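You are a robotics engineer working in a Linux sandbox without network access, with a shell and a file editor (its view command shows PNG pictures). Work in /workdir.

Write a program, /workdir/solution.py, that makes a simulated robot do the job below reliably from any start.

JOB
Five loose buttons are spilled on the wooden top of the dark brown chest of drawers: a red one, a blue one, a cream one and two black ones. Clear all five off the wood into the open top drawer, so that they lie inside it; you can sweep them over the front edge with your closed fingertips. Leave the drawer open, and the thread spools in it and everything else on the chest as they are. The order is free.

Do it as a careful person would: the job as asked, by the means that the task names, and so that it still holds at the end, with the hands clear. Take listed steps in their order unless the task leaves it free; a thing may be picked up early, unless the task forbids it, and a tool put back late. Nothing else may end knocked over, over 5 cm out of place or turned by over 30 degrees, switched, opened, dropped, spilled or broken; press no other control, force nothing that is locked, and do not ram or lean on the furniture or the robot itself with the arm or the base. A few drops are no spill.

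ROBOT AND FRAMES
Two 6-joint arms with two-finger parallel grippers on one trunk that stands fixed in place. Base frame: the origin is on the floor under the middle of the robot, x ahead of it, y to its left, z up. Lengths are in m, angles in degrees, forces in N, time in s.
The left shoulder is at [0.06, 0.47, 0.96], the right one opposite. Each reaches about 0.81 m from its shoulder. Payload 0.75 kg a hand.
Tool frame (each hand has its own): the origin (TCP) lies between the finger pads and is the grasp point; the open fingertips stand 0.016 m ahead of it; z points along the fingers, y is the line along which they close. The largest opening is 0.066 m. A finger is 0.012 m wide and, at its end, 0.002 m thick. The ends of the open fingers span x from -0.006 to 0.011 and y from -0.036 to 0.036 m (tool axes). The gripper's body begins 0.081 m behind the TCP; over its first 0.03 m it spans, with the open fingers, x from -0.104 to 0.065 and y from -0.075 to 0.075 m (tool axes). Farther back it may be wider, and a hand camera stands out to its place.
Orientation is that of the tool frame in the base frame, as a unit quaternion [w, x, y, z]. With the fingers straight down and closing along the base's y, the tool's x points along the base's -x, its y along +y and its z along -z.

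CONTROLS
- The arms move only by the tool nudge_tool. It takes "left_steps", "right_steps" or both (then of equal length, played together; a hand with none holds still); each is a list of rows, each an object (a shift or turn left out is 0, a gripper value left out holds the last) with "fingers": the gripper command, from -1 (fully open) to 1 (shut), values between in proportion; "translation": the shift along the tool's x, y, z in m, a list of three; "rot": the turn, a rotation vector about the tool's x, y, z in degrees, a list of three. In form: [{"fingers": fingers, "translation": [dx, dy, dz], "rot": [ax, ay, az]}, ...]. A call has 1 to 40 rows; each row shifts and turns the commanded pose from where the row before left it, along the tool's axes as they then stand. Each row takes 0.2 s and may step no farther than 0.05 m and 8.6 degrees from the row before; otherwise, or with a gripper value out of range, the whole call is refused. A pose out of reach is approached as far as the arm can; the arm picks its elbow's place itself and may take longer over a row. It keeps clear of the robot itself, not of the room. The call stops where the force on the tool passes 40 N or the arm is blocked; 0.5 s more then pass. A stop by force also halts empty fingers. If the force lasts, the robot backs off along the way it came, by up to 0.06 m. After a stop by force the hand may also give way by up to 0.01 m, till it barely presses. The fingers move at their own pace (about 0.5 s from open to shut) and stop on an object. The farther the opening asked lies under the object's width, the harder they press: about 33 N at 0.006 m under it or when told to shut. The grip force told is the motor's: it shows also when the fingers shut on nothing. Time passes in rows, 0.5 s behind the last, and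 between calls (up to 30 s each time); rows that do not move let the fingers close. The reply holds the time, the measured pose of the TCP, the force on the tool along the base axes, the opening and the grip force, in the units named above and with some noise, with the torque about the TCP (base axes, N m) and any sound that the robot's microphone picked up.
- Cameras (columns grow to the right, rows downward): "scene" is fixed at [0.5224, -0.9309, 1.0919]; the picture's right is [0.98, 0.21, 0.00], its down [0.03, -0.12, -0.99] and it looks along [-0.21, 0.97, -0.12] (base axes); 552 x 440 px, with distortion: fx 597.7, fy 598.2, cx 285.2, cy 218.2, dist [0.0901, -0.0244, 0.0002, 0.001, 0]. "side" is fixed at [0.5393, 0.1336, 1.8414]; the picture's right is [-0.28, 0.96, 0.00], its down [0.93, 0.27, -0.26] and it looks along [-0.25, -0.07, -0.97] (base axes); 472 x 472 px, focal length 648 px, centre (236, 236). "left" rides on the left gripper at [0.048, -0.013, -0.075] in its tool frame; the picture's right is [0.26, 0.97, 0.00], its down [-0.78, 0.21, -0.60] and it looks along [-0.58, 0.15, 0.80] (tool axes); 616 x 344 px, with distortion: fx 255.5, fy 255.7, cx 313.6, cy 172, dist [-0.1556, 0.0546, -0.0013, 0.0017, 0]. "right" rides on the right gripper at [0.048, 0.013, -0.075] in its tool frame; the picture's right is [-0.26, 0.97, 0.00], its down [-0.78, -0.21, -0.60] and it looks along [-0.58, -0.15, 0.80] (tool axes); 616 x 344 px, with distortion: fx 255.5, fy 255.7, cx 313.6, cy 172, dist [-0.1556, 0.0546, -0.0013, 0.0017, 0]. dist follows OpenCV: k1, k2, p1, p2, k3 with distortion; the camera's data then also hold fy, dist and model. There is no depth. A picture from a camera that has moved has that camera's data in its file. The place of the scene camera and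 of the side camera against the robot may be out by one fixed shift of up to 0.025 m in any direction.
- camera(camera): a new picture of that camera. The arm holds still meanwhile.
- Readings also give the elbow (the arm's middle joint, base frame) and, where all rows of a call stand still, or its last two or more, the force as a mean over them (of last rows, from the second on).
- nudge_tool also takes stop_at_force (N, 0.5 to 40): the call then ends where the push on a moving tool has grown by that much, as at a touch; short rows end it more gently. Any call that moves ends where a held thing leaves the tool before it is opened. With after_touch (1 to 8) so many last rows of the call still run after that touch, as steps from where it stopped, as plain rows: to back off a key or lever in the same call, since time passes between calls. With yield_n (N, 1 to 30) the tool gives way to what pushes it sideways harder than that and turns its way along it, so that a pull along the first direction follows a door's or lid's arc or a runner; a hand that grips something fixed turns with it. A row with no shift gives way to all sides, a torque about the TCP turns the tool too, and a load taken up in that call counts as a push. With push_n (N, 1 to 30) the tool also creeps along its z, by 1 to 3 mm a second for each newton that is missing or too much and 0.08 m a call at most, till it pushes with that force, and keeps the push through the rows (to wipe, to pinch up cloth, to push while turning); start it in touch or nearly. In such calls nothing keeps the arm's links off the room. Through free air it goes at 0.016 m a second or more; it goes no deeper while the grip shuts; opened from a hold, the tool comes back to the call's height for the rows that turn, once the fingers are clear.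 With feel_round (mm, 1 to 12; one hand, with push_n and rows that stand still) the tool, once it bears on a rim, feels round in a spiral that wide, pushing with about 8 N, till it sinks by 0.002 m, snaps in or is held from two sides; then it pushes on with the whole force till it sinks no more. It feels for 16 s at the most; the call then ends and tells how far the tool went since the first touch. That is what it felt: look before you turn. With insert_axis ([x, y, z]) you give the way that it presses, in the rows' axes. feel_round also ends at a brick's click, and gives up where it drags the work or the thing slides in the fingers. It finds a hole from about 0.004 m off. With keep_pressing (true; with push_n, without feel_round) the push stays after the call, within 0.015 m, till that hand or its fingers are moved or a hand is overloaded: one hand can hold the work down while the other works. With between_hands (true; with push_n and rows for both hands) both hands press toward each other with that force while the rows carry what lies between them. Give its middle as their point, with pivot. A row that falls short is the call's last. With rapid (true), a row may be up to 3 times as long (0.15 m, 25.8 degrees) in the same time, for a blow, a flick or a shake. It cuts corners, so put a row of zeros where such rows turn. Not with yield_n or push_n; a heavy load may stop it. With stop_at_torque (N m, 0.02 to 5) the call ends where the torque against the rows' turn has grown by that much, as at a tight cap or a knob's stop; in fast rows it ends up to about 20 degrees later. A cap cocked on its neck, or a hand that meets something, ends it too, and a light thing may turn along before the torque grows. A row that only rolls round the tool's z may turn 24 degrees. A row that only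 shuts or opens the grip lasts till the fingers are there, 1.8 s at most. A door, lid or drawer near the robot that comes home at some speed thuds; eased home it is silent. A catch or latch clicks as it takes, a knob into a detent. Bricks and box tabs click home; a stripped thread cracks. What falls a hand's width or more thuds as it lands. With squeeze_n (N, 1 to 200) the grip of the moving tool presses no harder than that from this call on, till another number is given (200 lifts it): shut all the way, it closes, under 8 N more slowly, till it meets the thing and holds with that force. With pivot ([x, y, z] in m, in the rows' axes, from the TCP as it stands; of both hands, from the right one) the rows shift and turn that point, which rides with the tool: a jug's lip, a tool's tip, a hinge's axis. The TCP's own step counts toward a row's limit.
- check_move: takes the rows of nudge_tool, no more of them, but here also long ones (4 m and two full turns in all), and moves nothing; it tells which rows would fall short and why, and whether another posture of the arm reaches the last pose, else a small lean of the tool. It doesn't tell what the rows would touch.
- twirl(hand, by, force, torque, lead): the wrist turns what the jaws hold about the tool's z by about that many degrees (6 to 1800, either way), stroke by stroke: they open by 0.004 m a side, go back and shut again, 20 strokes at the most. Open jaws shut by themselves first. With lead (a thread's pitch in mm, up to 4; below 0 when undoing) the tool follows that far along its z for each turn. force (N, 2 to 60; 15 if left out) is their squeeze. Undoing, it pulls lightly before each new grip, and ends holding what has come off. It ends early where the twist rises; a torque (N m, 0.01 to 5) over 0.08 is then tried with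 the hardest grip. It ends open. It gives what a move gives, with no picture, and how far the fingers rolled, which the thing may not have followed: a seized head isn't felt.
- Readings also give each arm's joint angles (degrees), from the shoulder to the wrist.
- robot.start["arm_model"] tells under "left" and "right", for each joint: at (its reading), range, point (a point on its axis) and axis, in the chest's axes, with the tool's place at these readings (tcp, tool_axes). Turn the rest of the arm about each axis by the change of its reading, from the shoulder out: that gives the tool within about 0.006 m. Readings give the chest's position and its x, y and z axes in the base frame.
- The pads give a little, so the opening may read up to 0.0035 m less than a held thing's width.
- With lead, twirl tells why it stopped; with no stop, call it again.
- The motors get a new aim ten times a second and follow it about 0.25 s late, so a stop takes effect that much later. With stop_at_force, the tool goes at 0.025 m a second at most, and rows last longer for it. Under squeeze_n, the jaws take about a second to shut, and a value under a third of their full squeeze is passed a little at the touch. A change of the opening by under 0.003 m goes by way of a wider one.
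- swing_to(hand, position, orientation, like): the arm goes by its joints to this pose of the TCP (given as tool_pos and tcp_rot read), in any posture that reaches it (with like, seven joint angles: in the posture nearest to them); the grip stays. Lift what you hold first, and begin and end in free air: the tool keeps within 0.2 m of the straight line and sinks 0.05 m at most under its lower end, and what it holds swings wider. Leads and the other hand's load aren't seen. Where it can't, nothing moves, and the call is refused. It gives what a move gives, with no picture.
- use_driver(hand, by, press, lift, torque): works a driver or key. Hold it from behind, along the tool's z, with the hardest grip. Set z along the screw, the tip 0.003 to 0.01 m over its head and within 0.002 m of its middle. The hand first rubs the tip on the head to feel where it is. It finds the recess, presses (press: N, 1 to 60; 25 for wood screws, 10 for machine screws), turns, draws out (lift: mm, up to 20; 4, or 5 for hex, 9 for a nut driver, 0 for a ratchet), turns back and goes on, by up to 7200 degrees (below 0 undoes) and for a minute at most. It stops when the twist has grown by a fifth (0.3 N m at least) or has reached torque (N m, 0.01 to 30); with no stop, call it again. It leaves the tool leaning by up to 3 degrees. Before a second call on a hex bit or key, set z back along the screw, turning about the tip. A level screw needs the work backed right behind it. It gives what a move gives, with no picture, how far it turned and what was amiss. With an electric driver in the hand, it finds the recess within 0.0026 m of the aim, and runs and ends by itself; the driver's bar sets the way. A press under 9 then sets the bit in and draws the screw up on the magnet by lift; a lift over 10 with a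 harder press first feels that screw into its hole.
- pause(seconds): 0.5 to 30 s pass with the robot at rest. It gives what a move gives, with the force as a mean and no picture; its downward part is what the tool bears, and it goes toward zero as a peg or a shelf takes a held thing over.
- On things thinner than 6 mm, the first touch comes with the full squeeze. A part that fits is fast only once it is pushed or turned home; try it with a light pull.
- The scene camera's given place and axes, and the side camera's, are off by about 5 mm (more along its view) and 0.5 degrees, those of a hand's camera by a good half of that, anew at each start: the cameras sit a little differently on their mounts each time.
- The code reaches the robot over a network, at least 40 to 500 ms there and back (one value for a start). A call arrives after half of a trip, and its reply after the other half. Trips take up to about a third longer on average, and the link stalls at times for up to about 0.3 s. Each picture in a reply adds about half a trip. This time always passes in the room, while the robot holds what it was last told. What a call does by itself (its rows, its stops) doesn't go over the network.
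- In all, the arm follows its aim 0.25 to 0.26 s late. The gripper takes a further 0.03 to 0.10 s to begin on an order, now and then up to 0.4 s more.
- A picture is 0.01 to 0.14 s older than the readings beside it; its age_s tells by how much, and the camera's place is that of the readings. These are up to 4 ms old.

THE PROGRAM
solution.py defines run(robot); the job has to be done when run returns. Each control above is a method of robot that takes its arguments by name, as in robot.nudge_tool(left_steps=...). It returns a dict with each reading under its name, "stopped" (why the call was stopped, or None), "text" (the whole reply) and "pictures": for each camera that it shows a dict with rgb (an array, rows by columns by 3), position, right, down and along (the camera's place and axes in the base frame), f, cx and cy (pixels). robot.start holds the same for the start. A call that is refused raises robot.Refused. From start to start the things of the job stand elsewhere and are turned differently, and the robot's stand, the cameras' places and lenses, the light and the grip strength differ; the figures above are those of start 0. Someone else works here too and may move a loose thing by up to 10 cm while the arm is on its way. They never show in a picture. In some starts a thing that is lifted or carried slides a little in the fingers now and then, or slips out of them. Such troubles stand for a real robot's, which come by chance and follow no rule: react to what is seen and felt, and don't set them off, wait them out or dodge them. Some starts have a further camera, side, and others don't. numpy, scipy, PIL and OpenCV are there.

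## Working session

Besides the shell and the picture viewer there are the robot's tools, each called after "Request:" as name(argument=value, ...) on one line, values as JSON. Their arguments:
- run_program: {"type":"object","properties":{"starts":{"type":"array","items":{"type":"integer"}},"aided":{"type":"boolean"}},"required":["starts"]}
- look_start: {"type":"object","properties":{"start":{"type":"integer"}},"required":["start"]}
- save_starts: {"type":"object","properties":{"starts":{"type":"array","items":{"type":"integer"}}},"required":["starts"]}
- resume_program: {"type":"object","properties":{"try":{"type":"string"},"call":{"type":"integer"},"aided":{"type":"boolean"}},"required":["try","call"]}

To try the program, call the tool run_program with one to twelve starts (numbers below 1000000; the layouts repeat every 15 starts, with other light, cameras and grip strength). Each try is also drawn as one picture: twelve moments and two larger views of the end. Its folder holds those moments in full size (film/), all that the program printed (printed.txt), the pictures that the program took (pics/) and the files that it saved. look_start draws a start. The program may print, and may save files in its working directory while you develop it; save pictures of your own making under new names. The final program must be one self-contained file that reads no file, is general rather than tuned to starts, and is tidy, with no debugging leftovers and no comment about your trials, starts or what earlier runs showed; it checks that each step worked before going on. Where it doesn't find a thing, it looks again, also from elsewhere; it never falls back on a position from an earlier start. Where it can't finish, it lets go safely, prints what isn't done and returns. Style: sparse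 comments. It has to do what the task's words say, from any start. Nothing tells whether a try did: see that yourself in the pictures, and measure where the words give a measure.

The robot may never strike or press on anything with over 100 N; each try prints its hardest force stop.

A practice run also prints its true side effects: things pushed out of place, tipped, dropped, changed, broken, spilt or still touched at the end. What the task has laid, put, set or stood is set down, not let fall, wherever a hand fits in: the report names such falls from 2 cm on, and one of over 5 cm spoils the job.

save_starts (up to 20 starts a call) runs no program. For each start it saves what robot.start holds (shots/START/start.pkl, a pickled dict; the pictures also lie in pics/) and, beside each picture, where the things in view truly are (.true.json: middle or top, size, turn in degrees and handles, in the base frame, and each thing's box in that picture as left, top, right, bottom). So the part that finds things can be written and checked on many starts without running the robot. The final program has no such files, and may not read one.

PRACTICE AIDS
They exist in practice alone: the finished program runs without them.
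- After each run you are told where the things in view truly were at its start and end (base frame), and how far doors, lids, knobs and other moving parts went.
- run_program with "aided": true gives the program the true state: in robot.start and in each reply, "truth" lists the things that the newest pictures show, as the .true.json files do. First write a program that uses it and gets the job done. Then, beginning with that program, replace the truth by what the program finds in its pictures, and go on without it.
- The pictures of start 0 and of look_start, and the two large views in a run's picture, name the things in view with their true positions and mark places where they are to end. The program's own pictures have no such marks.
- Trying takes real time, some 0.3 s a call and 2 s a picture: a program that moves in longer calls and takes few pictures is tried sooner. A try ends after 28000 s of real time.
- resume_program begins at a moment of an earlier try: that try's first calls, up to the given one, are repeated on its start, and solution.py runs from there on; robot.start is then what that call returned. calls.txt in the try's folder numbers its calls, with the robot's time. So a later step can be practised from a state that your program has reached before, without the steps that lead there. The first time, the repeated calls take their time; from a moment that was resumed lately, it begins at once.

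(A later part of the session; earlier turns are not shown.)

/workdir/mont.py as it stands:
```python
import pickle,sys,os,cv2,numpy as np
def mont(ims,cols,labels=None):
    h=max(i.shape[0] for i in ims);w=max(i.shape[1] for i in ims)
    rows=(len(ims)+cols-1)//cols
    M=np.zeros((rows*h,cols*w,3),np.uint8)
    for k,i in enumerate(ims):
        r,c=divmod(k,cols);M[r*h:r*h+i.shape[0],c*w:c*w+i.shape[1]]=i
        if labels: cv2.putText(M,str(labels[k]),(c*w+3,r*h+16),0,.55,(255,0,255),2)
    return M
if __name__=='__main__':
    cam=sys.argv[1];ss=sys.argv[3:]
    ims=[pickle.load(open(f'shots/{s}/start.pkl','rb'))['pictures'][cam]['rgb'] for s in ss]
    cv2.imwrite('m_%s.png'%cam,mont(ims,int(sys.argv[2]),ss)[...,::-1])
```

```bash
cd /workdir; cat src/c_map.py
```

```text
# ---------------------------------------------------------------- the chest's top

class Top:
    """A map of the chest's top from a round of views: its edge, the buttons, and what is in the way."""

    def __init__(self, views):
        self.z, self.line = TABLE, None
        fine, layers = self.update(views)
        self.grid = fine[::5, ::5]
        self.find_obstacles(views, layers[:, ::5, ::5])
        self.find_clutter(views)

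    def update(self, views):
        self.align(views)
        fine = mesh((self.edge(0) - 0.04, -0.55), (self.edge(0) + 0.37, 0.55), 0.001)
        plane = at_height(fine, self.z + THICK / 2)
        layers = sum(v.layers(plane) * (0.3 / np.linalg.norm(plane - v.position, axis=-1)) ** 4 for v in views)
        layers = (layers / np.maximum(layers[0], 1e-3)).astype(np.float32)
        self.buttons = find_buttons(fine, layers * self.covers(fine), 0.45, 0.62)
        return fine, layers

    def edge(self, y):
        return self.line[0] + self.line[1] * y

    def covers(self, xy):
        return xy[..., 0] > self.edge(xy[..., 1]) + 0.002

    def align(self, views):
        """Turns and shifts the views until they agree on the buttons and the front edge."""
        arms = list(dict.fromkeys(v.arm for v in views))
        z, known = self.z, self.line is not None
        area = mesh((0.28, -0.5), (0.76, 0.5), 0.001)
        marks = [find_buttons(area, v.layers(at_height(area, z + THICK / 2)), 0.85, 0.8) for v in views]
        spots = [v.rays([[*b.at, z + THICK / 2] for b in m]) for v, m in zip(views, marks)]
        edges = [v.edge_rays(z) for v in views]
        if sum(len(e) > 0 for e in edges) < 2:
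            raise Trouble("the chest's front edge is not in view")
        owner = np.repeat(np.arange(len(views)), [len(m) for m in marks])
        colour = np.array([b.colour for m in marks for b in m], str)

        def lay(p):
            per_arm, per_view = p[3:3 + 6 * len(arms)].reshape(-1, 6), p[3 + 6 * len(arms):].reshape(-1, 3)
            for v, own in zip(views, per_view):
                common = per_arm[arms.index(v.arm)]
                v.place(v.arm.skew(v.q, common[:3] + own), common[3:])
            rim = np.vstack([v.cast(e, p[0] - SLAB * (v.position[0] < p[1])) for v, e in zip(views, edges)])
            return np.vstack([v.cast(s, p[0] + THICK / 2) for v, s in zip(views, spots)])[:, :2], rim

        def misfit(p):
            at, rim = lay(p)
            errors = np.r_[(at - share @ at).ravel(), rim[:, 0] - p[1] - p[2] * rim[:, 1]] / 0.0015
            return np.r_[errors / (1 + (errors / soft) ** 2) ** 0.25, (p - guess) / spread]

        guess = np.r_[z, 0.4, 0.0, np.ravel([[a.twist, a.offset] for a in arms]), np.zeros(3 * len(views))]
        spread = np.r_[0.006, 1.0, 0.02, np.tile([0.07] * 3 + [0.004] * 3, len(arms)), np.full(3 * len(views), 0.012)]
        if known:
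            guess[1:3] = self.line
            spread[:3 + 6 * len(arms)] = np.r_[0.001, 0.002, 0.004, np.tile([0.01] * 3 + [0.002] * 3, len(arms))]
        p = guess
        for near, near_black, soft in ((0.04 if known else 0.12, 0.0, 5.0), (0.03, 0.012, 2.0), (0.012, 0.012, 1.0)):
            at = lay(p)[0]
            same = np.linalg.norm(at[:, None] - at, axis=-1) < np.where(colour == "black", near_black, near)
            same = same & (colour[:, None] == colour) & (owner[:, None] != owner) | np.eye(len(at), dtype=bool)
            share = same / same.sum(1, keepdims=True)
            p = least_squares(misfit, p, x_scale=spread.clip(max=0.02), max_nfev=12).x
        lay(p)
        self.z, self.line = p[0], p[1:3]
        for i, arm in enumerate(arms):
            arm.twist, arm.offset = p[3 + 6 * i:6 + 6 * i], p[6 + 6 * i:9 + 6 * i]

    def find_obstacles(self, views, layers):
        """What hides the wood stands on it, but for the cloth; dark parts that stick out are found in space."""
        _, wood, red, yellow, _ = layers
        self.depth = self.grid[..., 0] - self.edge(self.grid[..., 1])
        free = (wood > 0.25) | (self.depth < 0.006)
        for button in self.buttons:
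            free |= np.linalg.norm(self.grid - button.at, axis=-1) < RADIUS + 0.006
        blocked = ndi.grey_opening(ndi.grey_closing(~free, 3), 3)
        cloth = ndi.grey_dilation(ndi.grey_opening((yellow > 0.35) & (red < 0.11), 5), 5)
        tall = ndi.grey_opening(blocked & ~cloth, 6)
        levels = self.z + np.arange(0.005, 0.32, CELL)
        solid = np.repeat(tall[..., None], len(levels), 2)
        beside = ~tall & (ndi.distance_transform_edt(~tall) * CELL < 0.065) & (self.depth > 0.03)
        points = np.stack([at_height(self.grid[beside], z) for z in levels], 1)
        shown, through, dark = sum(
            v.sample(points, v.seen, ndi.binary_erosion(v.wood, iterations=2),
                     v.seen & ~v.wood & (v.light < 0.3) & (abs(v.yellow) < 0.35) & (v.red < 0.4)) for v in views)
        solid[beside] = (through < 0.5) & (shown > 2.5) & (dark > 0.7 * shown)
        solid = ndi.grey_opening(solid, 2)
        self.solid = solid.copy()
        self.room = ndi.distance_transform_edt(~(tall | cloth & blocked)) * CELL
        self.headroom = ndi.distance_transform_edt(~solid[..., :16].any(2)) * CELL
        solid[..., -1] |= self.depth > 0.13
        self.space = ndi.distance_transform_edt(~solid) * CELL

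    def find_clutter(self, views):
        """How much lies in the drawer, or how little of it is there, under each place of the edge."""
        z = self.z - SPOOL_DEPTH
        plane = at_height(mesh((self.edge(0) - 0.07, -0.55), (self.edge(0) + 0.02, 0.55), CELL), z)
        plain, shown = 0, 0
        for view in views:
            seen, _, red, yellow, light = view.layers(plane)
            rays = view.rays(plane)
            passes = np.maximum(view.cast(rays, self.z), view.cast(rays, self.z - SLAB)).reshape(plane.shape)
            seen = (seen > 0.99) & (passes[..., 0] < self.edge(passes[..., 1]) - 0.004)
            grey = seen & (abs(red) < 0.06)
            if grey.sum() > 50:
                usual = ndi.median_filter(np.where(grey, light, np.median(light[grey])), (1, 25))
                plain = plain + (grey & (abs(yellow - np.median(yellow[grey])) < 0.06) & (light < usual + 0.2))
                shown = shown + seen
        self.odd = odd = np.where(shown > 0, (shown - plain) / np.maximum(shown, 1), 0.3)
        self.clutter = ndi.gaussian_filter1d(ndi.maximum_filter1d(ndi.uniform_filter(odd, 4).max(0), 11), 3)

    def clearance(self, points):
        index = (points - [*self.grid[0, 0], self.z + 0.005]) / CELL
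        return ndi.map_coordinates(self.space, np.moveaxis(index, -1, 0), order=1, mode="nearest")

    def route(self, button):
        """The cheapest way for a button to a place by the edge with a clear fall below it."""
        room = self.room
        for other in self.buttons:
            if other is not button:
                room = np.minimum(room, np.linalg.norm(self.grid - other.at, axis=-1) - RADIUS)
        tight = np.clip((RADIUS + 0.016 - room) / 0.016, 0, None) ** 2
        toll = 1 + 20 * tight + 3 * np.clip(1 - self.headroom / 0.09, 0, 1) + 20 * (self.depth < BRINK - CELL)
        index = np.arange(toll.size).reshape(toll.shape)
        here, there, length = [], [], []
        for i, j in ((1, 0), (0, 1), (1, 1), (1, -1), (2, 1), (2, -1), (1, 2), (1, -2)):
            here.append(index[2:-2, 2:-2].ravel())
            there.append(here[-1] + i * toll.shape[1] + j)
            length.append((toll.flat[here[-1]] + toll.flat[there[-1]]) / 2 * np.hypot(i, j) * CELL)
        graph = coo_matrix((np.concatenate(length), (np.concatenate(here), np.concatenate(there))), (toll.size,) * 2)
        first = np.linalg.norm(self.grid[2:-2, 2:-2] - button.at, axis=-1).argmin()
        cost, previous = dijkstra(graph, False, here[0][first], return_predecessors=True)
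        row, column = abs(self.depth - BRINK).argmin(0), np.arange(toll.shape[1])
        ends = index[row, column]
        cells = [ends[np.argmin(cost[ends] + 0.6 * self.clutter + 0.3 * (tight[row, column] + tight[row + 5, column]))]]
        while previous[cells[-1]] >= 0:
            cells.append(previous[cells[-1]])
        way = self.grid.reshape(-1, 2)[cells[::-1]]
        return resample(np.vstack([button.at, ndi.uniform_filter1d(way, 3, 0)[1:-1], way[-1]]), 0.01)


def resample(way, step):
    run = np.r_[0, np.cumsum(np.linalg.norm(np.diff(way, axis=0), axis=1))]
    marks = np.linspace(0, run[-1], int(run[-1] / step) + 2)
    return np.stack([np.interp(marks, run, c) for c in way.T], -1)
```

```bash
cd /workdir; cat src/d_job.py src/z_dev.py; cat off.py f9.py
```

```text
# ---------------------------------------------------------------- the job

def hand_points():
    """Points on the hand's outline, from the fingertip in tool axes."""
    boxes = [(h, -0.0043 - 0.2 * h, 0.0043 + 0.2 * h, 0.0022 + 0.46 * h) for h in (0.012, 0.025, 0.04, 0.055)]
    boxes += [(0.07, -0.033, 0.026, 0.034), (0.09, -0.034, 0.022, 0.075), (0.115, -0.034, 0.022, 0.075),
              (0.085, 0.02, 0.064, 0.025), (0.115, 0.02, 0.064, 0.025),
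              (0.1, -0.118, -0.04, 0.026), (0.152, -0.118, -0.04, 0.026)]
    boxes += [(h, -0.04, 0.035, 0.038) for h in (0.15, 0.2, 0.24)]
    return np.array([[x, y, -h] for h, back, front, half in boxes
                     for x in np.linspace(back, front, 3) for y in np.linspace(-half, half, 3)])


HAND = hand_points()
SLANTS = np.array([(yaw, lean, toward) for yaw in range(-180, 180, 30) for lean in (6, 12, 18, 24, 30, 35, 40)
                   for toward in range(90, 271, 20)], float)


class Job:
    def __init__(self, robot):
        self.arms = [Arm(robot, side) for side in ("left", "right")]
        self.top, self.busy = None, None
        self.left, self.rounds = list(COLOURS), 0

    def use(self, arm):
        for other in self.arms:
            if other is not arm:
                other.park()
        self.busy = arm

    def survey(self):
        """Looks over the top from before its edge, with open fingers; each round from other places."""
        views, shift = [], (0.0, 0.04, -0.02)[self.rounds % 3]
        self.rounds += 1
        edge = self.top.edge(0) if self.top else None
        for arm in sorted(self.arms, key=lambda a: a is not self.busy):
            self.use(arm)
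            arm.grip(OPEN)

            def look(x, y, height, yaw):
                yaw *= arm.sign
                arm.go(arm.ik(np.array([x, arm.sign * (y + shift), TABLE + height]), slanted(yaw, 5, 180 + yaw)))
                views.append(View(arm))

            for y, height, yaw in ((0.38, 0.24, 0), (0.23, 0.24, 0), (0.1, 0.22, -15)):
                look(0.3, y, height, yaw)
            if edge is None:
                rim = np.vstack([v.cast(v.edge_rays(TABLE), TABLE - SLAB) for v in views])
                edge = np.median(rim[:, 0]) if len(rim) else None
            low = ((0.1, -40), (0.1, 0), (0.1, 50), (0.27, 0), (0.52, -55)) if self.top is None else ((0.12, -10), (0.3, 0))
            for y, yaw in low:
                look((edge or 0.35) - 0.04, y, 0.13, yaw)
        if self.top is None:
            self.top = Top(views)
        else:
            self.top.update(views)

    def gate(self, way):
        """Where the hand turns and travels: before the edge, clear of all that stands on the top."""
        return np.array([self.top.edge(way[-1, 1]) - 0.03, way[-1, 1], self.top.z + 0.07])

    def choose_hand(self, way, pushing):
        """The arm and the slant of the hand that keep best clear of things along the way."""
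        top, best = self.top, (np.inf, None, None)
        slants = SLANTS[(abs(SLANTS[:, 0]) == 90) & (SLANTS[:, 1] < 31)] if pushing else SLANTS
        axes = np.array([slanted(*s) for s in slants])[:, None]
        marks = at_height(np.vstack([way[:3], way[3::3], way[-1]]), top.z + THICK)
        tips = np.concatenate([marks - lift * axes[..., 2] for lift in (0, LOOK)], 1)
        points = tips[:, :, None] + HAND @ np.swapaxes(axes, -1, -2)
        gap = np.minimum(top.clearance(points), np.where(HAND[:, 2] < -0.06, points[..., 2] - top.z, 1))
        crowding = np.clip(1 - gap / np.minimum(0.02 - 0.3 * HAND[:, 2], 0.045), 0, None) ** 3
        for arm in self.arms:
            q = arm.solve(np.concatenate([tips, np.broadcast_to(self.gate(way), tips[:, :1].shape)], 1), axes)
            cost = (15 * crowding.max((1, 2)) + crowding.sum(2).max(1) + 0.5 * (slants[:, 1] / 30) ** 2
                    + np.clip((45 - np.degrees(q[..., 2].min(1))) / 25, 0, None) ** 2
                    + 0.3 * ((slants[:, 0] + 90 * arm.sign) / 90) ** 2 + 0.3 * (arm is not self.busy))
            cost[~in_range(q).all(1) | (gap.min((1, 2)) < 0.003)] = np.inf
            if cost.min() < best[0]:
                best = cost.min(), arm, axes[cost.argmin(), 0]
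                self.info = arm.side, slants[cost.argmin()], round(cost.min(), 2), round(gap[cost.argmin()].min() * 1e3)
        if best[1] is None:
            raise Trouble("no clear way for the hand to a button")
        return best[1:]

    def sight(self, arm, near):
        """Where the hand's camera shows a button close to this place, or None."""
        grid = mesh(near - 0.05, near + 0.05, 0.001)
        layers = View(arm).layers(at_height(grid, self.top.z + THICK * 0.75)) * self.top.covers(grid)
        found = [b.at for b in find_buttons(grid, layers, 0.2, 0.55) if np.linalg.norm(b.at - near) < 0.018]
        return min(found, key=lambda at: np.linalg.norm(at - near), default=None)

    def touch_down(self, arm, at, z, axes):
        """Lowers the fingertips until they lag behind; returns the point that they are then told to reach."""
        z += abs(axes[2, :2]) @ [0.0043, 0.0022]
        for _ in range(3):
            arm.go(arm.solve([*at, z + 0.011], axes), step=0.012)
            if np.linalg.norm(arm.pose()[0][:2] - at) < 0.002:
                break
        aim = arm.pose()[0]
        last = arm.q
        while arm.pose()[0][2] - aim[2] < 0.005:
            if aim[2] < z - 0.02:
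                raise Trouble("the fingertips found nothing to rest on")
            aim = np.array([*at, aim[2] - 0.003])
            arm.follow([q := arm.solve(aim, axes)], free=False, start=last)
            last = q
        error = z - arm.pose()[0][2]
        arm.offset[2] += error
        return aim + error * UP

    def rise(self, arm, axes, over=None):
        tip = arm.pose()[0]
        goal = tip if over is None else np.array([*over, self.top.z + THICK])
        arm.go(arm.solve(tip + 0.012 * UP, axes), arm.solve(goal - LOOK * axes[:, 2], axes), step=0.012)

    def land(self, arm, button, axes, pushing):
        """Sets the fingertips on the button, or behind it; returns their aim, or None if it has gone."""
        top = self.top
        beside = np.array([BEHIND, 0.0]) if pushing else -0.002 * axes[:2, 0]
        for _ in range(3):
            at = self.sight(arm, button.at)
            if at is None:
                return None
            if button.surveyed and np.linalg.norm(button.at - at) < 0.012:
                share = 0.7 * (button.at - at)
                arm.offset[:2] += share
                at = at + share
            button.at, button.surveyed = at, False
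            aim = self.touch_down(arm, at + beside, top.z + (0 if pushing else THICK), axes)
            at = self.sight(arm, at)
            if at is not None:
                button.at = at
                if np.linalg.norm(at + beside - arm.pose()[0][:2]) < 0.006:
                    return aim
            self.rise(arm, axes, button.at)
        return None

    def slide(self, arm, aim, way, axes):
        arm.follow(arm.solve(at_height(way, aim[2]), axes), free=False, start=arm.solve(aim, axes))
        return np.array([*way[-1], aim[2]])

    def stroke(self, button):
        """Draws a button to the brink, or pushes it over from there. Returns whether it went as planned."""
        top = self.top
        way = top.route(button)
        pushing = button.at[0] - way[-1, 0] < 0.015 and abs(button.at[1] - way[-1, 1]) < 0.015
        if pushing:
            way = resample(np.array([button.at + [BEHIND, 0], [top.edge(button.at[1]), button.at[1]]]), 0.01)
        arm, axes = self.choose_hand(way, pushing)
        self.use(arm)
        arm.grip(SHUT)
        over = [button.at] if pushing else np.vstack([way[:0:-3], way[0]])
        arm.go(arm.solve(self.gate(way), axes), *arm.solve(at_height(np.array(over), top.z + THICK) - LOOK * axes[:, 2], axes))
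        aim = self.land(arm, button, axes, pushing)
        if aim is None:
            done = False
        elif pushing:
            done = self.push_over(arm, button, aim, axes)
        else:
            done = self.draw(arm, button, aim, way, axes)
        self.back_out(arm, way, axes)
        return done

    def draw(self, arm, button, aim, way, axes):
        way = way + (aim[:2] - way[0]) * np.linspace(1, 0, len(way))[:, None]
        for leg in np.array_split(way[1:], (len(way) + 4) // 6):
            hold = button.at - arm.pose()[0][:2]
            aim = self.slide(arm, aim, leg, axes)
            at = self.sight(arm, arm.pose()[0][:2] + hold)
            if at is None:
                self.rise(arm, axes)
                return False
            button.at = at
            if np.linalg.norm(at - arm.pose()[0][:2]) > 0.01:
                break
        self.rise(arm, axes)
        return True

    def push_over(self, arm, button, aim, axes):
        y = button.at[1]
        end = min(self.top.edge(y) + 0.003, button.at[0])
        arm.heard = ""
        self.slide(arm, aim, resample(np.array([aim[:2], [aim[0] - 0.004, y], [end, y]]), 0.005)[1:], axes)
        self.rise(arm, axes)
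        at = self.sight(arm, np.array([self.top.edge(y) + 0.005, y]))
        if at is not None:
            button.at = at
            return True
        self.top.buttons.remove(button)
        if "thud" in arm.heard and self.left:
            self.left.remove(button.colour if button.colour in self.left else self.left[-1])
        return "thud" in arm.heard

    def back_out(self, arm, way, axes):
        tip = arm.pose()[0]
        rest = at_height(way, self.top.z + THICK) - LOOK * axes[:, 2]
        rest = rest[np.linalg.norm(rest - tip, axis=1).argmin() + 3::3]
        arm.go(*arm.solve(np.vstack([rest, self.gate(way)]), axes))

    def withdraw(self):
        """From wherever the hand is: back along its fingers, then out before the edge."""
        arm = self.busy
        tip, axes = arm.pose()
        if self.top and tip[2] < self.top.z + 0.03:
            self.rise(arm, axes)
            tip = arm.pose()[0]
        if self.top and tip[0] > self.top.edge(tip[1]) - 0.02:
            arm.go(arm.solve(self.gate(tip[None]), axes), step=0.012)

    def work(self):
        for arm in self.arms:
            arm.park()
        stale, empty_rounds = True, 0
        for _ in range(40):
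            try:
                if stale or not self.top.buttons:
                    self.survey()
                    empty_rounds = 0 if self.top.buttons else empty_rounds + 1
                    if empty_rounds > (2 if self.left else 0):
                        return
                stale = bool(self.top.buttons) and not self.stroke(min(self.top.buttons, key=lambda b: b.at[0]))
            except Trouble as trouble:
                print(trouble)
                self.withdraw()
                stale = True


def run(robot):
    job = Job(robot)
    try:
        job.work()
        job.use(None)
    except (Trouble, robot.Refused) as trouble:
        print("Stopped:", trouble)
    lying = [b.colour for b in job.top.buttons] if job.top else []
    if lying:
        print("Not done: still on the wood:", ", ".join(lying))
    elif job.left:
        print("Not done: not found, or not heard to fall into the drawer:", ", ".join(job.left))
    else:
        print("All five buttons are swept into the drawer.")


# ---- dev logging (not part of the final file)
import pickle, time as _time, traceback
_run = run
def run(robot):
    np.set_printoptions(precision=1, suppress=True)
    out = open('log.txt', 'w', buffering=1); PICS = []; state = {}
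    def say(*a): print(*a, file=out)
    def mm(x): return None if x is None else np.asarray(x) * 1e3
    _shot = Arm.shot
    def shot(a):
        r = a.robot.camera(camera=a.side); p = r['pictures'][a.side]
        state['truth'] = [t['centre'] for t in r.get('truth', []) if t['name'] == 'button']
        PICS.append(dict(side=a.side, pic=p, tip=a.tip, axes=a.axes, q=a.q, width=a.width, TIP=TIP, twist=a.twist.copy(), offset=a.offset.copy()))
        return p
    Arm.shot = shot
    def wrap(cls, name, after):
        f = getattr(cls, name)
        def g(self, *a, **k):
            try: r = f(self, *a, **k)
            except Trouble as e: say('  TROUBLE in', name, e); raise
            after(self, r, *a); return r
        setattr(cls, name, g)
    wrap(Job, 'survey', lambda s, r: say('SURVEY pic', len(PICS), 'z', mm(s.top.z), 'edge', mm(s.top.line), [(b.colour, str(mm(b.at)), round(float(b.score), 2)) for b in s.top.buttons], [(str(np.degrees(a.twist)), str(mm(a.offset))) for a in s.arms]))
    wrap(Job, 'choose_hand', lambda s, r, way, p: say('PUSH' if p else 'DRAW', mm(way[0]), '->', mm(way[-1]), s.info))
    wrap(Job, 'sight', lambda s, r, a, near: say('  sight pic', len(PICS) - 1, 'exp', mm(near), 'got', mm(r), 'tip', mm(a.pose()[0]), *([('truth', str(mm(min(state['truth'], key=lambda t: np.linalg.norm(np.array(t[:2]) - near)))))] if state['truth'] else [])))
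    wrap(Job, 'touch_down', lambda s, r, a, at, z, ax: say('  down', mm(at), 'aim', mm(r), 'tip', mm(a.pose()[0]), 'offset', mm(a.offset)))
    wrap(Job, 'stroke', lambda s, r, b: say('  ->', r, b.colour, s.busy.heard, s.left))
    try: _run(robot)
    finally:
        st = {k: v for k, v in robot.start.items() if k != 'pictures'}
        pickle.dump(dict(views=PICS, start=st), open('pics.pkl', 'wb'))
import pickle,glob,cv2,numpy as np,time
from mont import mont
exec(''.join(open(f).read() for f in sorted(glob.glob('src/[a-y]_*.py'))))
np.set_printoptions(precision=3,suppress=True,linewidth=170)
class FakeRobot:
    def __init__(s,start): s.start=start
def fake_arms(start): 
    r=FakeRobot(start);return {s:Arm(r,s) for s in('left','right')}
def mkview(A,v):
    a=A[v['side']];a.tip,a.axes,a.q=v['tip']+v['axes']@(TIP-v.get('TIP',[.003,0,.016])),v['axes'],v['q'];a.width=v.get('width',0);a.fingers=OPEN if a.width>.03 else SHUT
    a.shot=lambda:v['pic'];V=View(a);V.rgb=v['pic']['rgb'];return V
def load(s):
    d=pickle.load(open(f'runs/006_start{s}/survey.pkl','rb'));A=fake_arms(d['start'])
    return d,A,[mkview(A,v) for v in d['views']]
def paint(V):
    im=(255*(V.rgb/255)**.7)
    im[V.wood]=im[V.wood]*.6+np.array([0,100,0]);im[~V.seen]=im[~V.seen]*.7+np.array([70,0,0])
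    return im.astype(np.uint8)
def show(ims,cols,labels=None,f='v.png'): cv2.imwrite(f,mont(ims,cols,labels)[...,::-1])
STARTS=[0,1,17,3,4,5,6,9,10,11,12,13]
from off import *
import sys
ims=[];TOPS={}
for s in STARTS:
    d,A,V=load(s);t=time.time();T=Top(V);t=time.time()-t
    B=np.unique([x['centre'][:2] for x in d['truth'] if x['name']=='button'],axis=0);e=[x for x in d['truth'] if 'inside' in x['name']][0]['top'][0]-.037
    print(s,'t%.1f z%.4f edge%+.1f'%(t,T.z,(T.line[0]-e)*1e3),' '.join('%s %.2f %s'%(b.colour[:3],b.score,((b.at-B[np.linalg.norm(B-b.at,axis=1).argmin()])*1e3).round().astype(int)) for b in T.buttons))
    im=np.zeros(T.room.shape+(3,),np.uint8);im[T.room>0]=90
    S=T.solid[...,:-1];h=np.where(S.any(2),S.argmax(2),0);o=S.any(2)&~S.all(2)
    im[S.all(2)]=(0,0,200);im[o]=np.c_[255+0*h[o],np.clip(h[o]*8,0,255),0*h[o]]
    im=np.vstack([np.dstack([T.odd*255]*3).astype(np.uint8),np.tile((T.clutter.clip(0,1)*255).astype(np.uint8)[None,:,None],(4,1,3)),im])
    ims.append(cv2.resize(im,None,fx=2.8,fy=2.8,interpolation=0))
show(ims,3,STARTS)
```

Request:
run_program(starts=[0,17,4,5,8,10,11,13], aided=true)

```text
start 0: the program ran to its end; ended at 342 s after 252 calls; force stops 0; side effects: none; picture: runs/010_start0/film.png
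truly, at the start (base frame, m): button middle [0.427, -0.089, 0.862], turned 151.0 degrees; top chest drawer inside top [0.427, 0.0, 0.643], turned -90.0 degrees; button middle [0.482, 0.1, 0.862], turned -56.0 degrees; button middle [0.485, -0.094, 0.862], turned -110.0 degrees; button middle [0.409, 0.101, 0.862], turned -102.0 degrees; button middle [0.479, 0.263, 0.862], turned -5.0 degrees; yellow rag middle [0.493, -0.242, 0.863], its own corners [[0.404, -0.17, 0.863], [0.422, -0.327, 0.863], [0.578, -0.312, 0.866], [0.561, -0.156, 0.863]], 100% lying open; kettle switch middle [0.523, 0.213, 0.898], turned to 0.0 degrees (shut 0.0, open 14.0); lid middle [0.65, -0.12, 0.974], turned -90.0 degrees; kettle lid middle [0.621, 0.265, 1.075], turned to -0.0 degrees (shut 0.0, open 82.0); yerba jar middle [0.65, -0.12, 0.919], turned -90.0 degrees; top chest drawer middle [0.364, 0.0, 0.691], slid to 0.18 (shut 0.0, open 0.343); kettle middle [0.62, 0.237, 0.974], turned -90.0 degrees; thread spool middle [0.367, -0.17, 0.665], turned -120.0 degrees; thread spool middle [0.457, -0.06, 0.665], turned 78.0 degrees; mug middle [0.68, 0.032, 0.907], turned -90.0 degrees
truly, at the end (base frame, m): button middle [0.328, 0.002, 0.644], turned -135.0 degrees; top chest drawer inside top [0.427, 0.0, 0.643], turned -90.0 degrees; button middle [0.35, 0.093, 0.644], turned -59.0 degrees; button middle [0.369, -0.026, 0.644], turned -76.0 degrees; button middle [0.273, 0.049, 0.644], turned -77.0 degrees; button middle [0.407, 0.296, 0.644], turned -9.0 degrees; yellow rag middle [0.493, -0.242, 0.863], its own corners [[0.404, -0.17, 0.863], [0.422, -0.327, 0.863], [0.578, -0.312, 0.866], [0.561, -0.156, 0.863]], 100% lying open; kettle lid middle [0.621, 0.265, 1.075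], turned to -0.0 degrees (shut 0.0, open 82.0); kettle switch middle [0.523, 0.213, 0.898], turned to 0.0 degrees (shut 0.0, open 14.0)
truly, parts that move: kettle switch turns from 0 (shut) to 14 (open) degrees: 0 at the start, 0 to 0 on the way, 0 at the end; kettle lid turns from 0 (shut) to 82 (open) degrees: -0 at the start, -0 to -0 on the way, -0 at the end; top chest drawer slides from 0 (shut) to 343 (open) mm: 180 at the start, 180 to 180 on the way, 180 at the end; desk lamp switch slides from 0 (shut) to 2 (open) mm: -0 at the start, -0 to -0 on the way, -0 at the end
All five buttons are swept into the drawer.

start 17: the program ran to its end; ended at 331 s after 250 calls; force stops 0; side effects: none; picture: runs/010_start17/film.png
truly, at the start (base frame, m): button middle [0.476, -0.086, 0.862], turned 156.0 degrees; top chest drawer inside top [0.427, 0.05, 0.643], turned -90.0 degrees; button middle [0.399, -0.015, 0.862], turned 146.0 degrees; button middle [0.464, 0.016, 0.862], turned -42.0 degrees; button middle [0.425, 0.059, 0.862], turned -177.0 degrees; button middle [0.569, 0.185, 0.862], turned 32.0 degrees; kettle switch middle [0.523, 0.263, 0.898], turned to 0.0 degrees (shut 0.0, open 14.0); yellow rag middle [0.493, -0.192, 0.863], its own corners [[0.404, -0.12, 0.863], [0.422, -0.277, 0.863], [0.578, -0.262, 0.866], [0.561, -0.106, 0.863]], 100% lying open; kettle lid middle [0.621, 0.315, 1.075], turned to -0.0 degrees (shut 0.0, open 82.0); kettle middle [0.62, 0.287, 0.974], turned -90.0 degrees; kettle base middle [0.62, 0.318, 0.871], turned -90.0 degrees; lid middle [0.65, -0.07, 0.974], turned -90.0 degrees; yerba jar middle [0.65, -0.07, 0.919], turned -90.0 degrees; mug middle [0.68, 0.082, 0.907], turned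 -90.0 degrees; thread spool middle [0.367, -0.12, 0.665], turned -120.0 degrees; thread spool middle [0.387, 0.26, 0.665], turned 95.0 degrees
truly, at the end (base frame, m): button middle [0.385, 0.012, 0.644], turned 9.0 degrees; top chest drawer inside top [0.427, 0.05, 0.643], turned -90.0 degrees; button middle [0.366, -0.003, 0.644], turned 148.0 degrees; button middle [0.354, 0.028, 0.644], turned -142.0 degrees; button middle [0.388, 0.061, 0.644], turned -10.0 degrees; button middle [0.356, 0.089, 0.644], turned 51.0 degrees; kettle switch middle [0.523, 0.263, 0.898], turned to 0.0 degrees (shut 0.0, open 14.0); kettle lid middle [0.621, 0.315, 1.075], turned to -0.0 degrees (shut 0.0, open 82.0); kettle middle [0.62, 0.287, 0.974], turned -90.0 degrees; yellow rag middle [0.493, -0.192, 0.863], its own corners [[0.404, -0.12, 0.863], [0.422, -0.277, 0.863], [0.578, -0.262, 0.866], [0.561, -0.106, 0.863]], 100% lying open
truly, parts that move: kettle switch turns from 0 (shut) to 14 (open) degrees: 0 at the start, 0 to 0 on the way, 0 at the end; kettle lid turns from 0 (shut) to 82 (open) degrees: -0 at the start, -0 to -0 on the way, -0 at the end; top chest drawer slides from 0 (shut) to 343 (open) mm: 180 at the start, 180 to 180 on the way, 180 at the end; desk lamp switch slides from 0 (shut) to 2 (open) mm: -0 at the start, -0 to -0 on the way, -0 at the end
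All five buttons are swept into the drawer.

start 4: the program ran to its end; ended at 404 s after 236 calls; force stops 0; side effects: none; picture: runs/010_start4/film.png
truly, at the start (base frame, m): button middle [0.535, -0.029, 0.862], turned 143.0 degrees; top chest drawer inside top [0.427, 0.1, 0.643], turned -90.0 degrees; button middle [0.525, 0.162, 0.862], turned 14.0 degrees; button middle [0.403, 0.226, 0.862], turned 57.0 degrees; button middle [0.491, 0.228, 0.862], turned -85.0 degrees; button middle [0.457, 0.334, 0.862], turned 58.0 degrees; kettle lid middle [0.621, 0.364, 1.075], turned to -0.0 degrees (shut 0.0, open 82.0); kettle switch middle [0.524, 0.312, 0.898], turned to 0.0 degrees (shut 0.0, open 14.0); kettle middle [0.62, 0.336, 0.974], turned -90.0 degrees; yellow rag middle [0.493, -0.142, 0.863], its own corners [[0.404, -0.07, 0.863], [0.422, -0.227, 0.863], [0.578, -0.212, 0.866], [0.561, -0.056, 0.863]], 100% lying open; kettle base middle [0.62, 0.368, 0.871], turned -90.0 degrees; lid middle [0.65, -0.02, 0.974], turned -90.0 degrees; yerba jar middle [0.65, -0.02, 0.919], turned -90.0 degrees; top chest drawer middle [0.364, 0.1, 0.691], slid to 0.18 (shut 0.0, open 0.343); thread spool middle [0.367, -0.07, 0.665], turned -120.0 degrees; thread spool middle [0.457, 0.04, 0.665], turned 78.0 degrees
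truly, at the end (base frame, m): button middle [0.374, 0.066, 0.654], turned 90.0 degrees; top chest drawer inside top [0.427, 0.1, 0.643], turned -90.0 degrees; button middle [0.419, 0.165, 0.644], turned 15.0 degrees; button middle [0.388, 0.227, 0.644], turned 124.0 degrees; button middle [0.278, 0.217, 0.644], turned -66.0 degrees; button middle [0.397, 0.399, 0.644], turned -176.0 degrees; kettle switch middle [0.524, 0.312, 0.898], turned to 0.0 degrees (shut 0.0, open 14.0); kettle lid middle [0.621, 0.364, 1.075], turned to -0.0 degrees (shut 0.0, open 82.0); kettle middle [0.62, 0.336, 0.974], turned -90.0 degrees; kettle base middle [0.62, 0.368, 0.871], turned -90.0 degrees
truly, parts that move: kettle lid turns from 0 (shut) to 82 (open) degrees: -0 at the start, -0 to -0 on the way, -0 at the end; kettle switch turns from 0 (shut) to 14 (open) degrees: 0 at the start, 0 to 0 on the way, 0 at the end; top chest drawer slides from 0 (shut) to 343 (open) mm: 180 at the start, 180 to 180 on the way, 180 at the end; desk lamp switch slides from 0 (shut) to 2 (open) mm: -0 at the start, -0 to -0 on the way, -0 at the end
All five buttons are swept into the drawer.

start 5: the program ran to its end; ended at 360 s after 246 calls; force stops 0; side effects: none; picture: runs/010_start5/film.png
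truly, at the start (base frame, m): button middle [0.512, 0.052, 0.862], turned -142.0 degrees; top chest drawer inside top [0.477, 0.05, 0.643], turned -90.0 degrees; button middle [0.504, -0.058, 0.862], turned -161.0 degrees; button middle [0.576, 0.129, 0.862], turned -128.0 degrees; button middle [0.528, 0.279, 0.862], turned 27.0 degrees; button middle [0.54, 0.204, 0.862], turned 48.0 degrees; yellow rag middle [0.543, -0.192, 0.863], its own corners [[0.454, -0.12, 0.863], [0.472, -0.277, 0.863], [0.628, -0.262, 0.866], [0.611, -0.106, 0.863]], 100% lying open; top chest drawer middle [0.414, 0.05, 0.691], slid to 0.18 (shut 0.0, open 0.343); lid middle [0.7, -0.07, 0.974], turned -90.0 degrees; yerba jar middle [0.7, -0.07, 0.919], turned -90.0 degrees; thread spool middle [0.417, -0.12, 0.665], turned -120.0 degrees; kettle switch middle [0.574, 0.262, 0.898], turned to 0.0 degrees (shut 0.0, open 14.0); thread spool middle [0.507, -0.01, 0.665], turned 78.0 degrees; mug middle [0.73, 0.082, 0.907], turned -90.0 degrees; kettle lid middle [0.671, 0.314, 1.075], turned to -0.0 degrees (shut 0.0, open 82.0)
truly, at the end (base frame, m): button middle [0.407, 0.051, 0.644], turned -146.0 degrees; top chest drawer inside top [0.477, 0.05, 0.643], turned -90.0 degrees; button middle [0.315, -0.011, 0.644], turned 160.0 degrees; button middle [0.405, 0.128, 0.644], turned -105.0 degrees; button middle [0.439, 0.344, 0.644], turned 30.0 degrees; button middle [0.48, 0.137, 0.644], turned 41.0 degrees; kettle switch middle [0.574, 0.262, 0.898], turned to 0.0 degrees (shut 0.0, open 14.0); kettle lid middle [0.671, 0.314, 1.075], turned to -0.0 degrees (shut 0.0, open 82.0)
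truly, parts that move: top chest drawer slides from 0 (shut) to 343 (open) mm: 180 at the start, 180 to 180 on the way, 180 at the end; kettle switch turns from 0 (shut) to 14 (open) degrees: 0 at the start, 0 to 0 on the way, 0 at the end; kettle lid turns from 0 (shut) to 82 (open) degrees: -0 at the start, -0 to -0 on the way, -0 at the end; desk lamp switch slides from 0 (shut) to 2 (open) mm: -0 at the start, -0 to -0 on the way, -0 at the end
All five buttons are swept into the drawer.

start 8: the program ran to its end; ended at 265 s after 217 calls; force stops 0; side effects: none; picture: runs/010_start8/film.png
truly, at the start (base frame, m): button middle [0.431, 0.084, 0.862], turned 26.0 degrees; top chest drawer inside top [0.427, 0.1, 0.643], turned -90.0 degrees; button middle [0.496, -0.02, 0.862], turned -26.0 degrees; button middle [0.536, 0.186, 0.862], turned 25.0 degrees; button middle [0.587, 0.124, 0.862], turned 79.0 degrees; button middle [0.425, 0.219, 0.862], turned -58.0 degrees; kettle switch middle [0.524, 0.312, 0.898], turned to 0.0 degrees (shut 0.0, open 14.0); kettle lid middle [0.621, 0.364, 1.075], turned to -0.0 degrees (shut 0.0, open 82.0); yellow rag middle [0.493, -0.142, 0.863], its own corners [[0.404, -0.07, 0.863], [0.422, -0.227, 0.863], [0.578, -0.212, 0.866], [0.561, -0.056, 0.863]], 100% lying open; kettle middle [0.62, 0.336, 0.974], turned -90.0 degrees; lid middle [0.65, -0.02, 0.974], turned -90.0 degrees; kettle base middle [0.62, 0.368, 0.871], turned -90.0 degrees; yerba jar middle [0.65, -0.02, 0.919], turned -90.0 degrees; mug middle [0.68, 0.132, 0.907], turned -90.0 degrees; top chest drawer middle [0.364, 0.1, 0.691], slid to 0.18 (shut 0.0, open 0.343); thread spool middle [0.367, -0.07, 0.665],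 turned -120.0 degrees
truly, at the end (base frame, m): button middle [0.275, 0.094, 0.644], turned 95.0 degrees; top chest drawer inside top [0.427, 0.1, 0.643], turned -90.0 degrees; button middle [0.493, -0.037, 0.644], turned -152.0 degrees; button middle [0.436, 0.108, 0.644], turned 15.0 degrees; button middle [0.359, 0.099, 0.644], turned 110.0 degrees; button middle [0.484, 0.196, 0.644], turned -123.0 degrees; kettle switch middle [0.524, 0.312, 0.898], turned to 0.0 degrees (shut 0.0, open 14.0); kettle lid middle [0.621, 0.364, 1.075], turned to -0.0 degrees (shut 0.0, open 82.0); kettle middle [0.62, 0.336, 0.974], turned -90.0 degrees; kettle base middle [0.62, 0.368, 0.871], turned -90.0 degrees
truly, parts that move: kettle switch turns from 0 (shut) to 14 (open) degrees: 0 at the start, 0 to 0 on the way, 0 at the end; kettle lid turns from 0 (shut) to 82 (open) degrees: -0 at the start, -0 to -0 on the way, -0 at the end; top chest drawer slides from 0 (shut) to 343 (open) mm: 180 at the start, 180 to 180 on the way, 180 at the end; desk lamp switch slides from 0 (shut) to 2 (open) mm: -0 at the start, -0 to -0 on the way, -0 at the end
All five buttons are swept into the drawer.

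start 10: the program ran to its end; ended at 432 s after 313 calls; force stops 0; side effects: none; picture: runs/010_start10/film.png
truly, at the start (base frame, m): button middle [0.509, -0.015, 0.862], turned -176.0 degrees; top chest drawer inside top [0.427, 0.1, 0.643], turned -90.0 degrees; button middle [0.403, 0.013, 0.862], turned 14.0 degrees; button middle [0.449, 0.212, 0.862], turned 150.0 degrees; button middle [0.466, 0.259, 0.862], turned 176.0 degrees; button middle [0.478, 0.342, 0.862], turned -91.0 degrees; kettle lid middle [0.621, 0.364, 1.075], turned to -0.0 degrees (shut 0.0, open 82.0); kettle switch middle [0.524, 0.312, 0.898], turned to 0.0 degrees (shut 0.0, open 14.0); kettle middle [0.62, 0.336, 0.974], turned -90.0 degrees; kettle base middle [0.62, 0.368, 0.871], turned -90.0 degrees; thread spool middle [0.387, 0.31, 0.665], turned 95.0 degrees; mug middle [0.68, 0.132, 0.907], turned -90.0 degrees
truly, at the end (base frame, m): button middle [0.368, 0.056, 0.644], turned -175.0 degrees; top chest drawer inside top [0.427, 0.1, 0.643], turned -90.0 degrees; button middle [0.372, 0.011, 0.644], turned 25.0 degrees; button middle [0.375, 0.132, 0.644], turned 147.0 degrees; button middle [0.27, 0.222, 0.644], turned 173.0 degrees; button middle [0.283, 0.414, 0.644], turned -109.0 degrees; kettle switch middle [0.524, 0.312, 0.898], turned to 0.0 degrees (shut 0.0, open 14.0); kettle lid middle [0.621, 0.364, 1.075], turned to -0.0 degrees (shut 0.0, open 82.0); kettle middle [0.62, 0.336, 0.974], turned -90.0 degrees; kettle base middle [0.62, 0.368, 0.871], turned -90.0 degrees
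truly, parts that move: kettle lid turns from 0 (shut) to 82 (open) degrees: -0 at the start, -0 to -0 on the way, -0 at the end; kettle switch turns from 0 (shut) to 14 (open) degrees: 0 at the start, 0 to 0 on the way, 0 at the end; top chest drawer slides from 0 (shut) to 343 (open) mm: 180 at the start, 180 to 180 on the way, 180 at the end; desk lamp switch slides from 0 (shut) to 2 (open) mm: -0 at the start, -0 to -0 on the way, -0 at the end
the fingertips found nothing to rest on
the fingertips found nothing to rest on
All five buttons are swept into the drawer.

start 11: the program ran to its end; ended at 574 s after 369 calls; force stops 0; side effects: none; picture: runs/010_start11/film.png
truly, at the start (base frame, m): button middle [0.495, 0.019, 0.862], turned -150.0 degrees; top chest drawer inside top [0.427, 0.1, 0.643], turned -90.0 degrees; button middle [0.419, -0.021, 0.862], turned -40.0 degrees; button middle [0.451, 0.184, 0.862], turned -173.0 degrees; button middle [0.608, 0.134, 0.862], turned -79.0 degrees; button middle [0.503, 0.323, 0.862], turned 42.0 degrees; yellow rag middle [0.493, -0.142, 0.863], its own corners [[0.404, -0.07, 0.863], [0.422, -0.227, 0.863], [0.578, -0.212, 0.866], [0.561, -0.056, 0.863]], 100% lying open; lid middle [0.65, -0.02, 0.974], turned -90.0 degrees; kettle switch middle [0.523, 0.313, 0.898], turned to 0.0 degrees (shut 0.0, open 14.0); kettle lid middle [0.621, 0.365, 1.075], turned to -0.0 degrees (shut 0.0, open 82.0); yerba jar middle [0.65, -0.02, 0.919], turned -90.0 degrees; kettle middle [0.62, 0.337, 0.974], turned -90.0 degrees; thread spool middle [0.367, -0.07, 0.665], turned -120.0 degrees; top chest drawer middle [0.364, 0.1, 0.691], slid to 0.18 (shut 0.0, open 0.343); thread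 spool middle [0.457, 0.04, 0.665], turned 78.0 degrees; mug middle [0.68, 0.132, 0.907], turned -90.0 degrees
truly, at the end (base frame, m): button middle [0.407, 0.053, 0.644], turned -153.0 degrees; top chest drawer inside top [0.427, 0.1, 0.643], turned -90.0 degrees; button middle [0.387, 0.023, 0.644], turned -39.0 degrees; button middle [0.355, 0.183, 0.644], turned 179.0 degrees; button middle [0.343, 0.129, 0.644], turned -76.0 degrees; button middle [0.42, 0.395, 0.644], turned 148.0 degrees; kettle switch middle [0.523, 0.313, 0.898], turned to 0.0 degrees (shut 0.0, open 14.0); kettle lid middle [0.621, 0.365, 1.075], turned to -0.0 degrees (shut 0.0, open 82.0); kettle middle [0.62, 0.337, 0.974], turned -90.0 degrees; kettle base middle [0.62, 0.368, 0.871], turned -90.0 degrees
truly, parts that move: kettle switch turns from 0 (shut) to 14 (open) degrees: 0 at the start, 0 to 0 on the way, 0 at the end; kettle lid turns from 0 (shut) to 82 (open) degrees: -0 at the start, -0 to -0 on the way, -0 at the end; top chest drawer slides from 0 (shut) to 343 (open) mm: 180 at the start, 180 to 180 on the way, 180 at the end; desk lamp switch slides from 0 (shut) to 2 (open) mm: -0 at the start, -0 to -0 on the way, -0 at the end
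no clear way for the hand to a button
All five buttons are swept into the drawer.

start 13: the program ran to its end; ended at 340 s after 250 calls; force stops 0; side effects: none; picture: runs/010_start13/film.png
truly, at the start (base frame, m): button middle [0.516, -0.15, 0.862], turned 109.0 degrees; top chest drawer inside top [0.427, -0.15, 0.643], turned -90.0 degrees; button middle [0.603, -0.202, 0.862], turned 76.0 degrees; button middle [0.455, -0.211, 0.862], turned 19.0 degrees; button middle [0.598, -0.112, 0.862], turned -95.0 degrees; button middle [0.491, 0.055, 0.862], turned 85.0 degrees; kettle switch middle [0.523, 0.062, 0.898], turned to 0.0 degrees (shut 0.0, open 14.0); kettle middle [0.62, 0.086, 0.974], turned -90.0 degrees; kettle lid middle [0.621, 0.114, 1.075], turned to -0.0 degrees (shut 0.0, open 82.0); kettle base middle [0.62, 0.118, 0.871], turned -90.0 degrees; yellow rag middle [0.493, -0.392, 0.863], its own corners [[0.404, -0.32, 0.863], [0.422, -0.477, 0.863], [0.577, -0.462, 0.866], [0.561, -0.306, 0.863]], 100% lying open; lid middle [0.65, -0.27, 0.974], turned -90.0 degrees; thread spool middle [0.387, 0.06, 0.665], turned 95.0 degrees; top chest drawer middle [0.364, -0.15, 0.691], slid to 0.18 (shut 0.0, open 0.343); mug middle [0.68, -0.118, 0.907], turned -90.0 degrees; yerba jar middle [0.65, -0.27, 0.919], turned -90.0 degrees
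truly, at the end (base frame, m): button middle [0.302, -0.162, 0.644], turned 59.0 degrees; top chest drawer inside top [0.427, -0.15, 0.643], turned -90.0 degrees; button middle [0.318, -0.207, 0.644], turned 97.0 degrees; button middle [0.382, -0.212, 0.644], turned 23.0 degrees; button middle [0.368, -0.116, 0.644], turned -90.0 degrees; button middle [0.264, -0.042, 0.644], turned 68.0 degrees; yellow rag middle [0.493, -0.392, 0.863], its own corners [[0.404, -0.32, 0.863], [0.422, -0.477, 0.863], [0.577, -0.462, 0.866], [0.561, -0.306, 0.863]], 100% lying open
truly, parts that move: kettle switch turns from 0 (shut) to 14 (open) degrees: 0 at the start, 0 to 0 on the way, 0 at the end; kettle lid turns from 0 (shut) to 82 (open) degrees: -0 at the start, -0 to -0 on the way, -0 at the end; top chest drawer slides from 0 (shut) to 343 (open) mm: 180 at the start, 180 to 180 on the way, 180 at the end
All five buttons are swept into the drawer.
```

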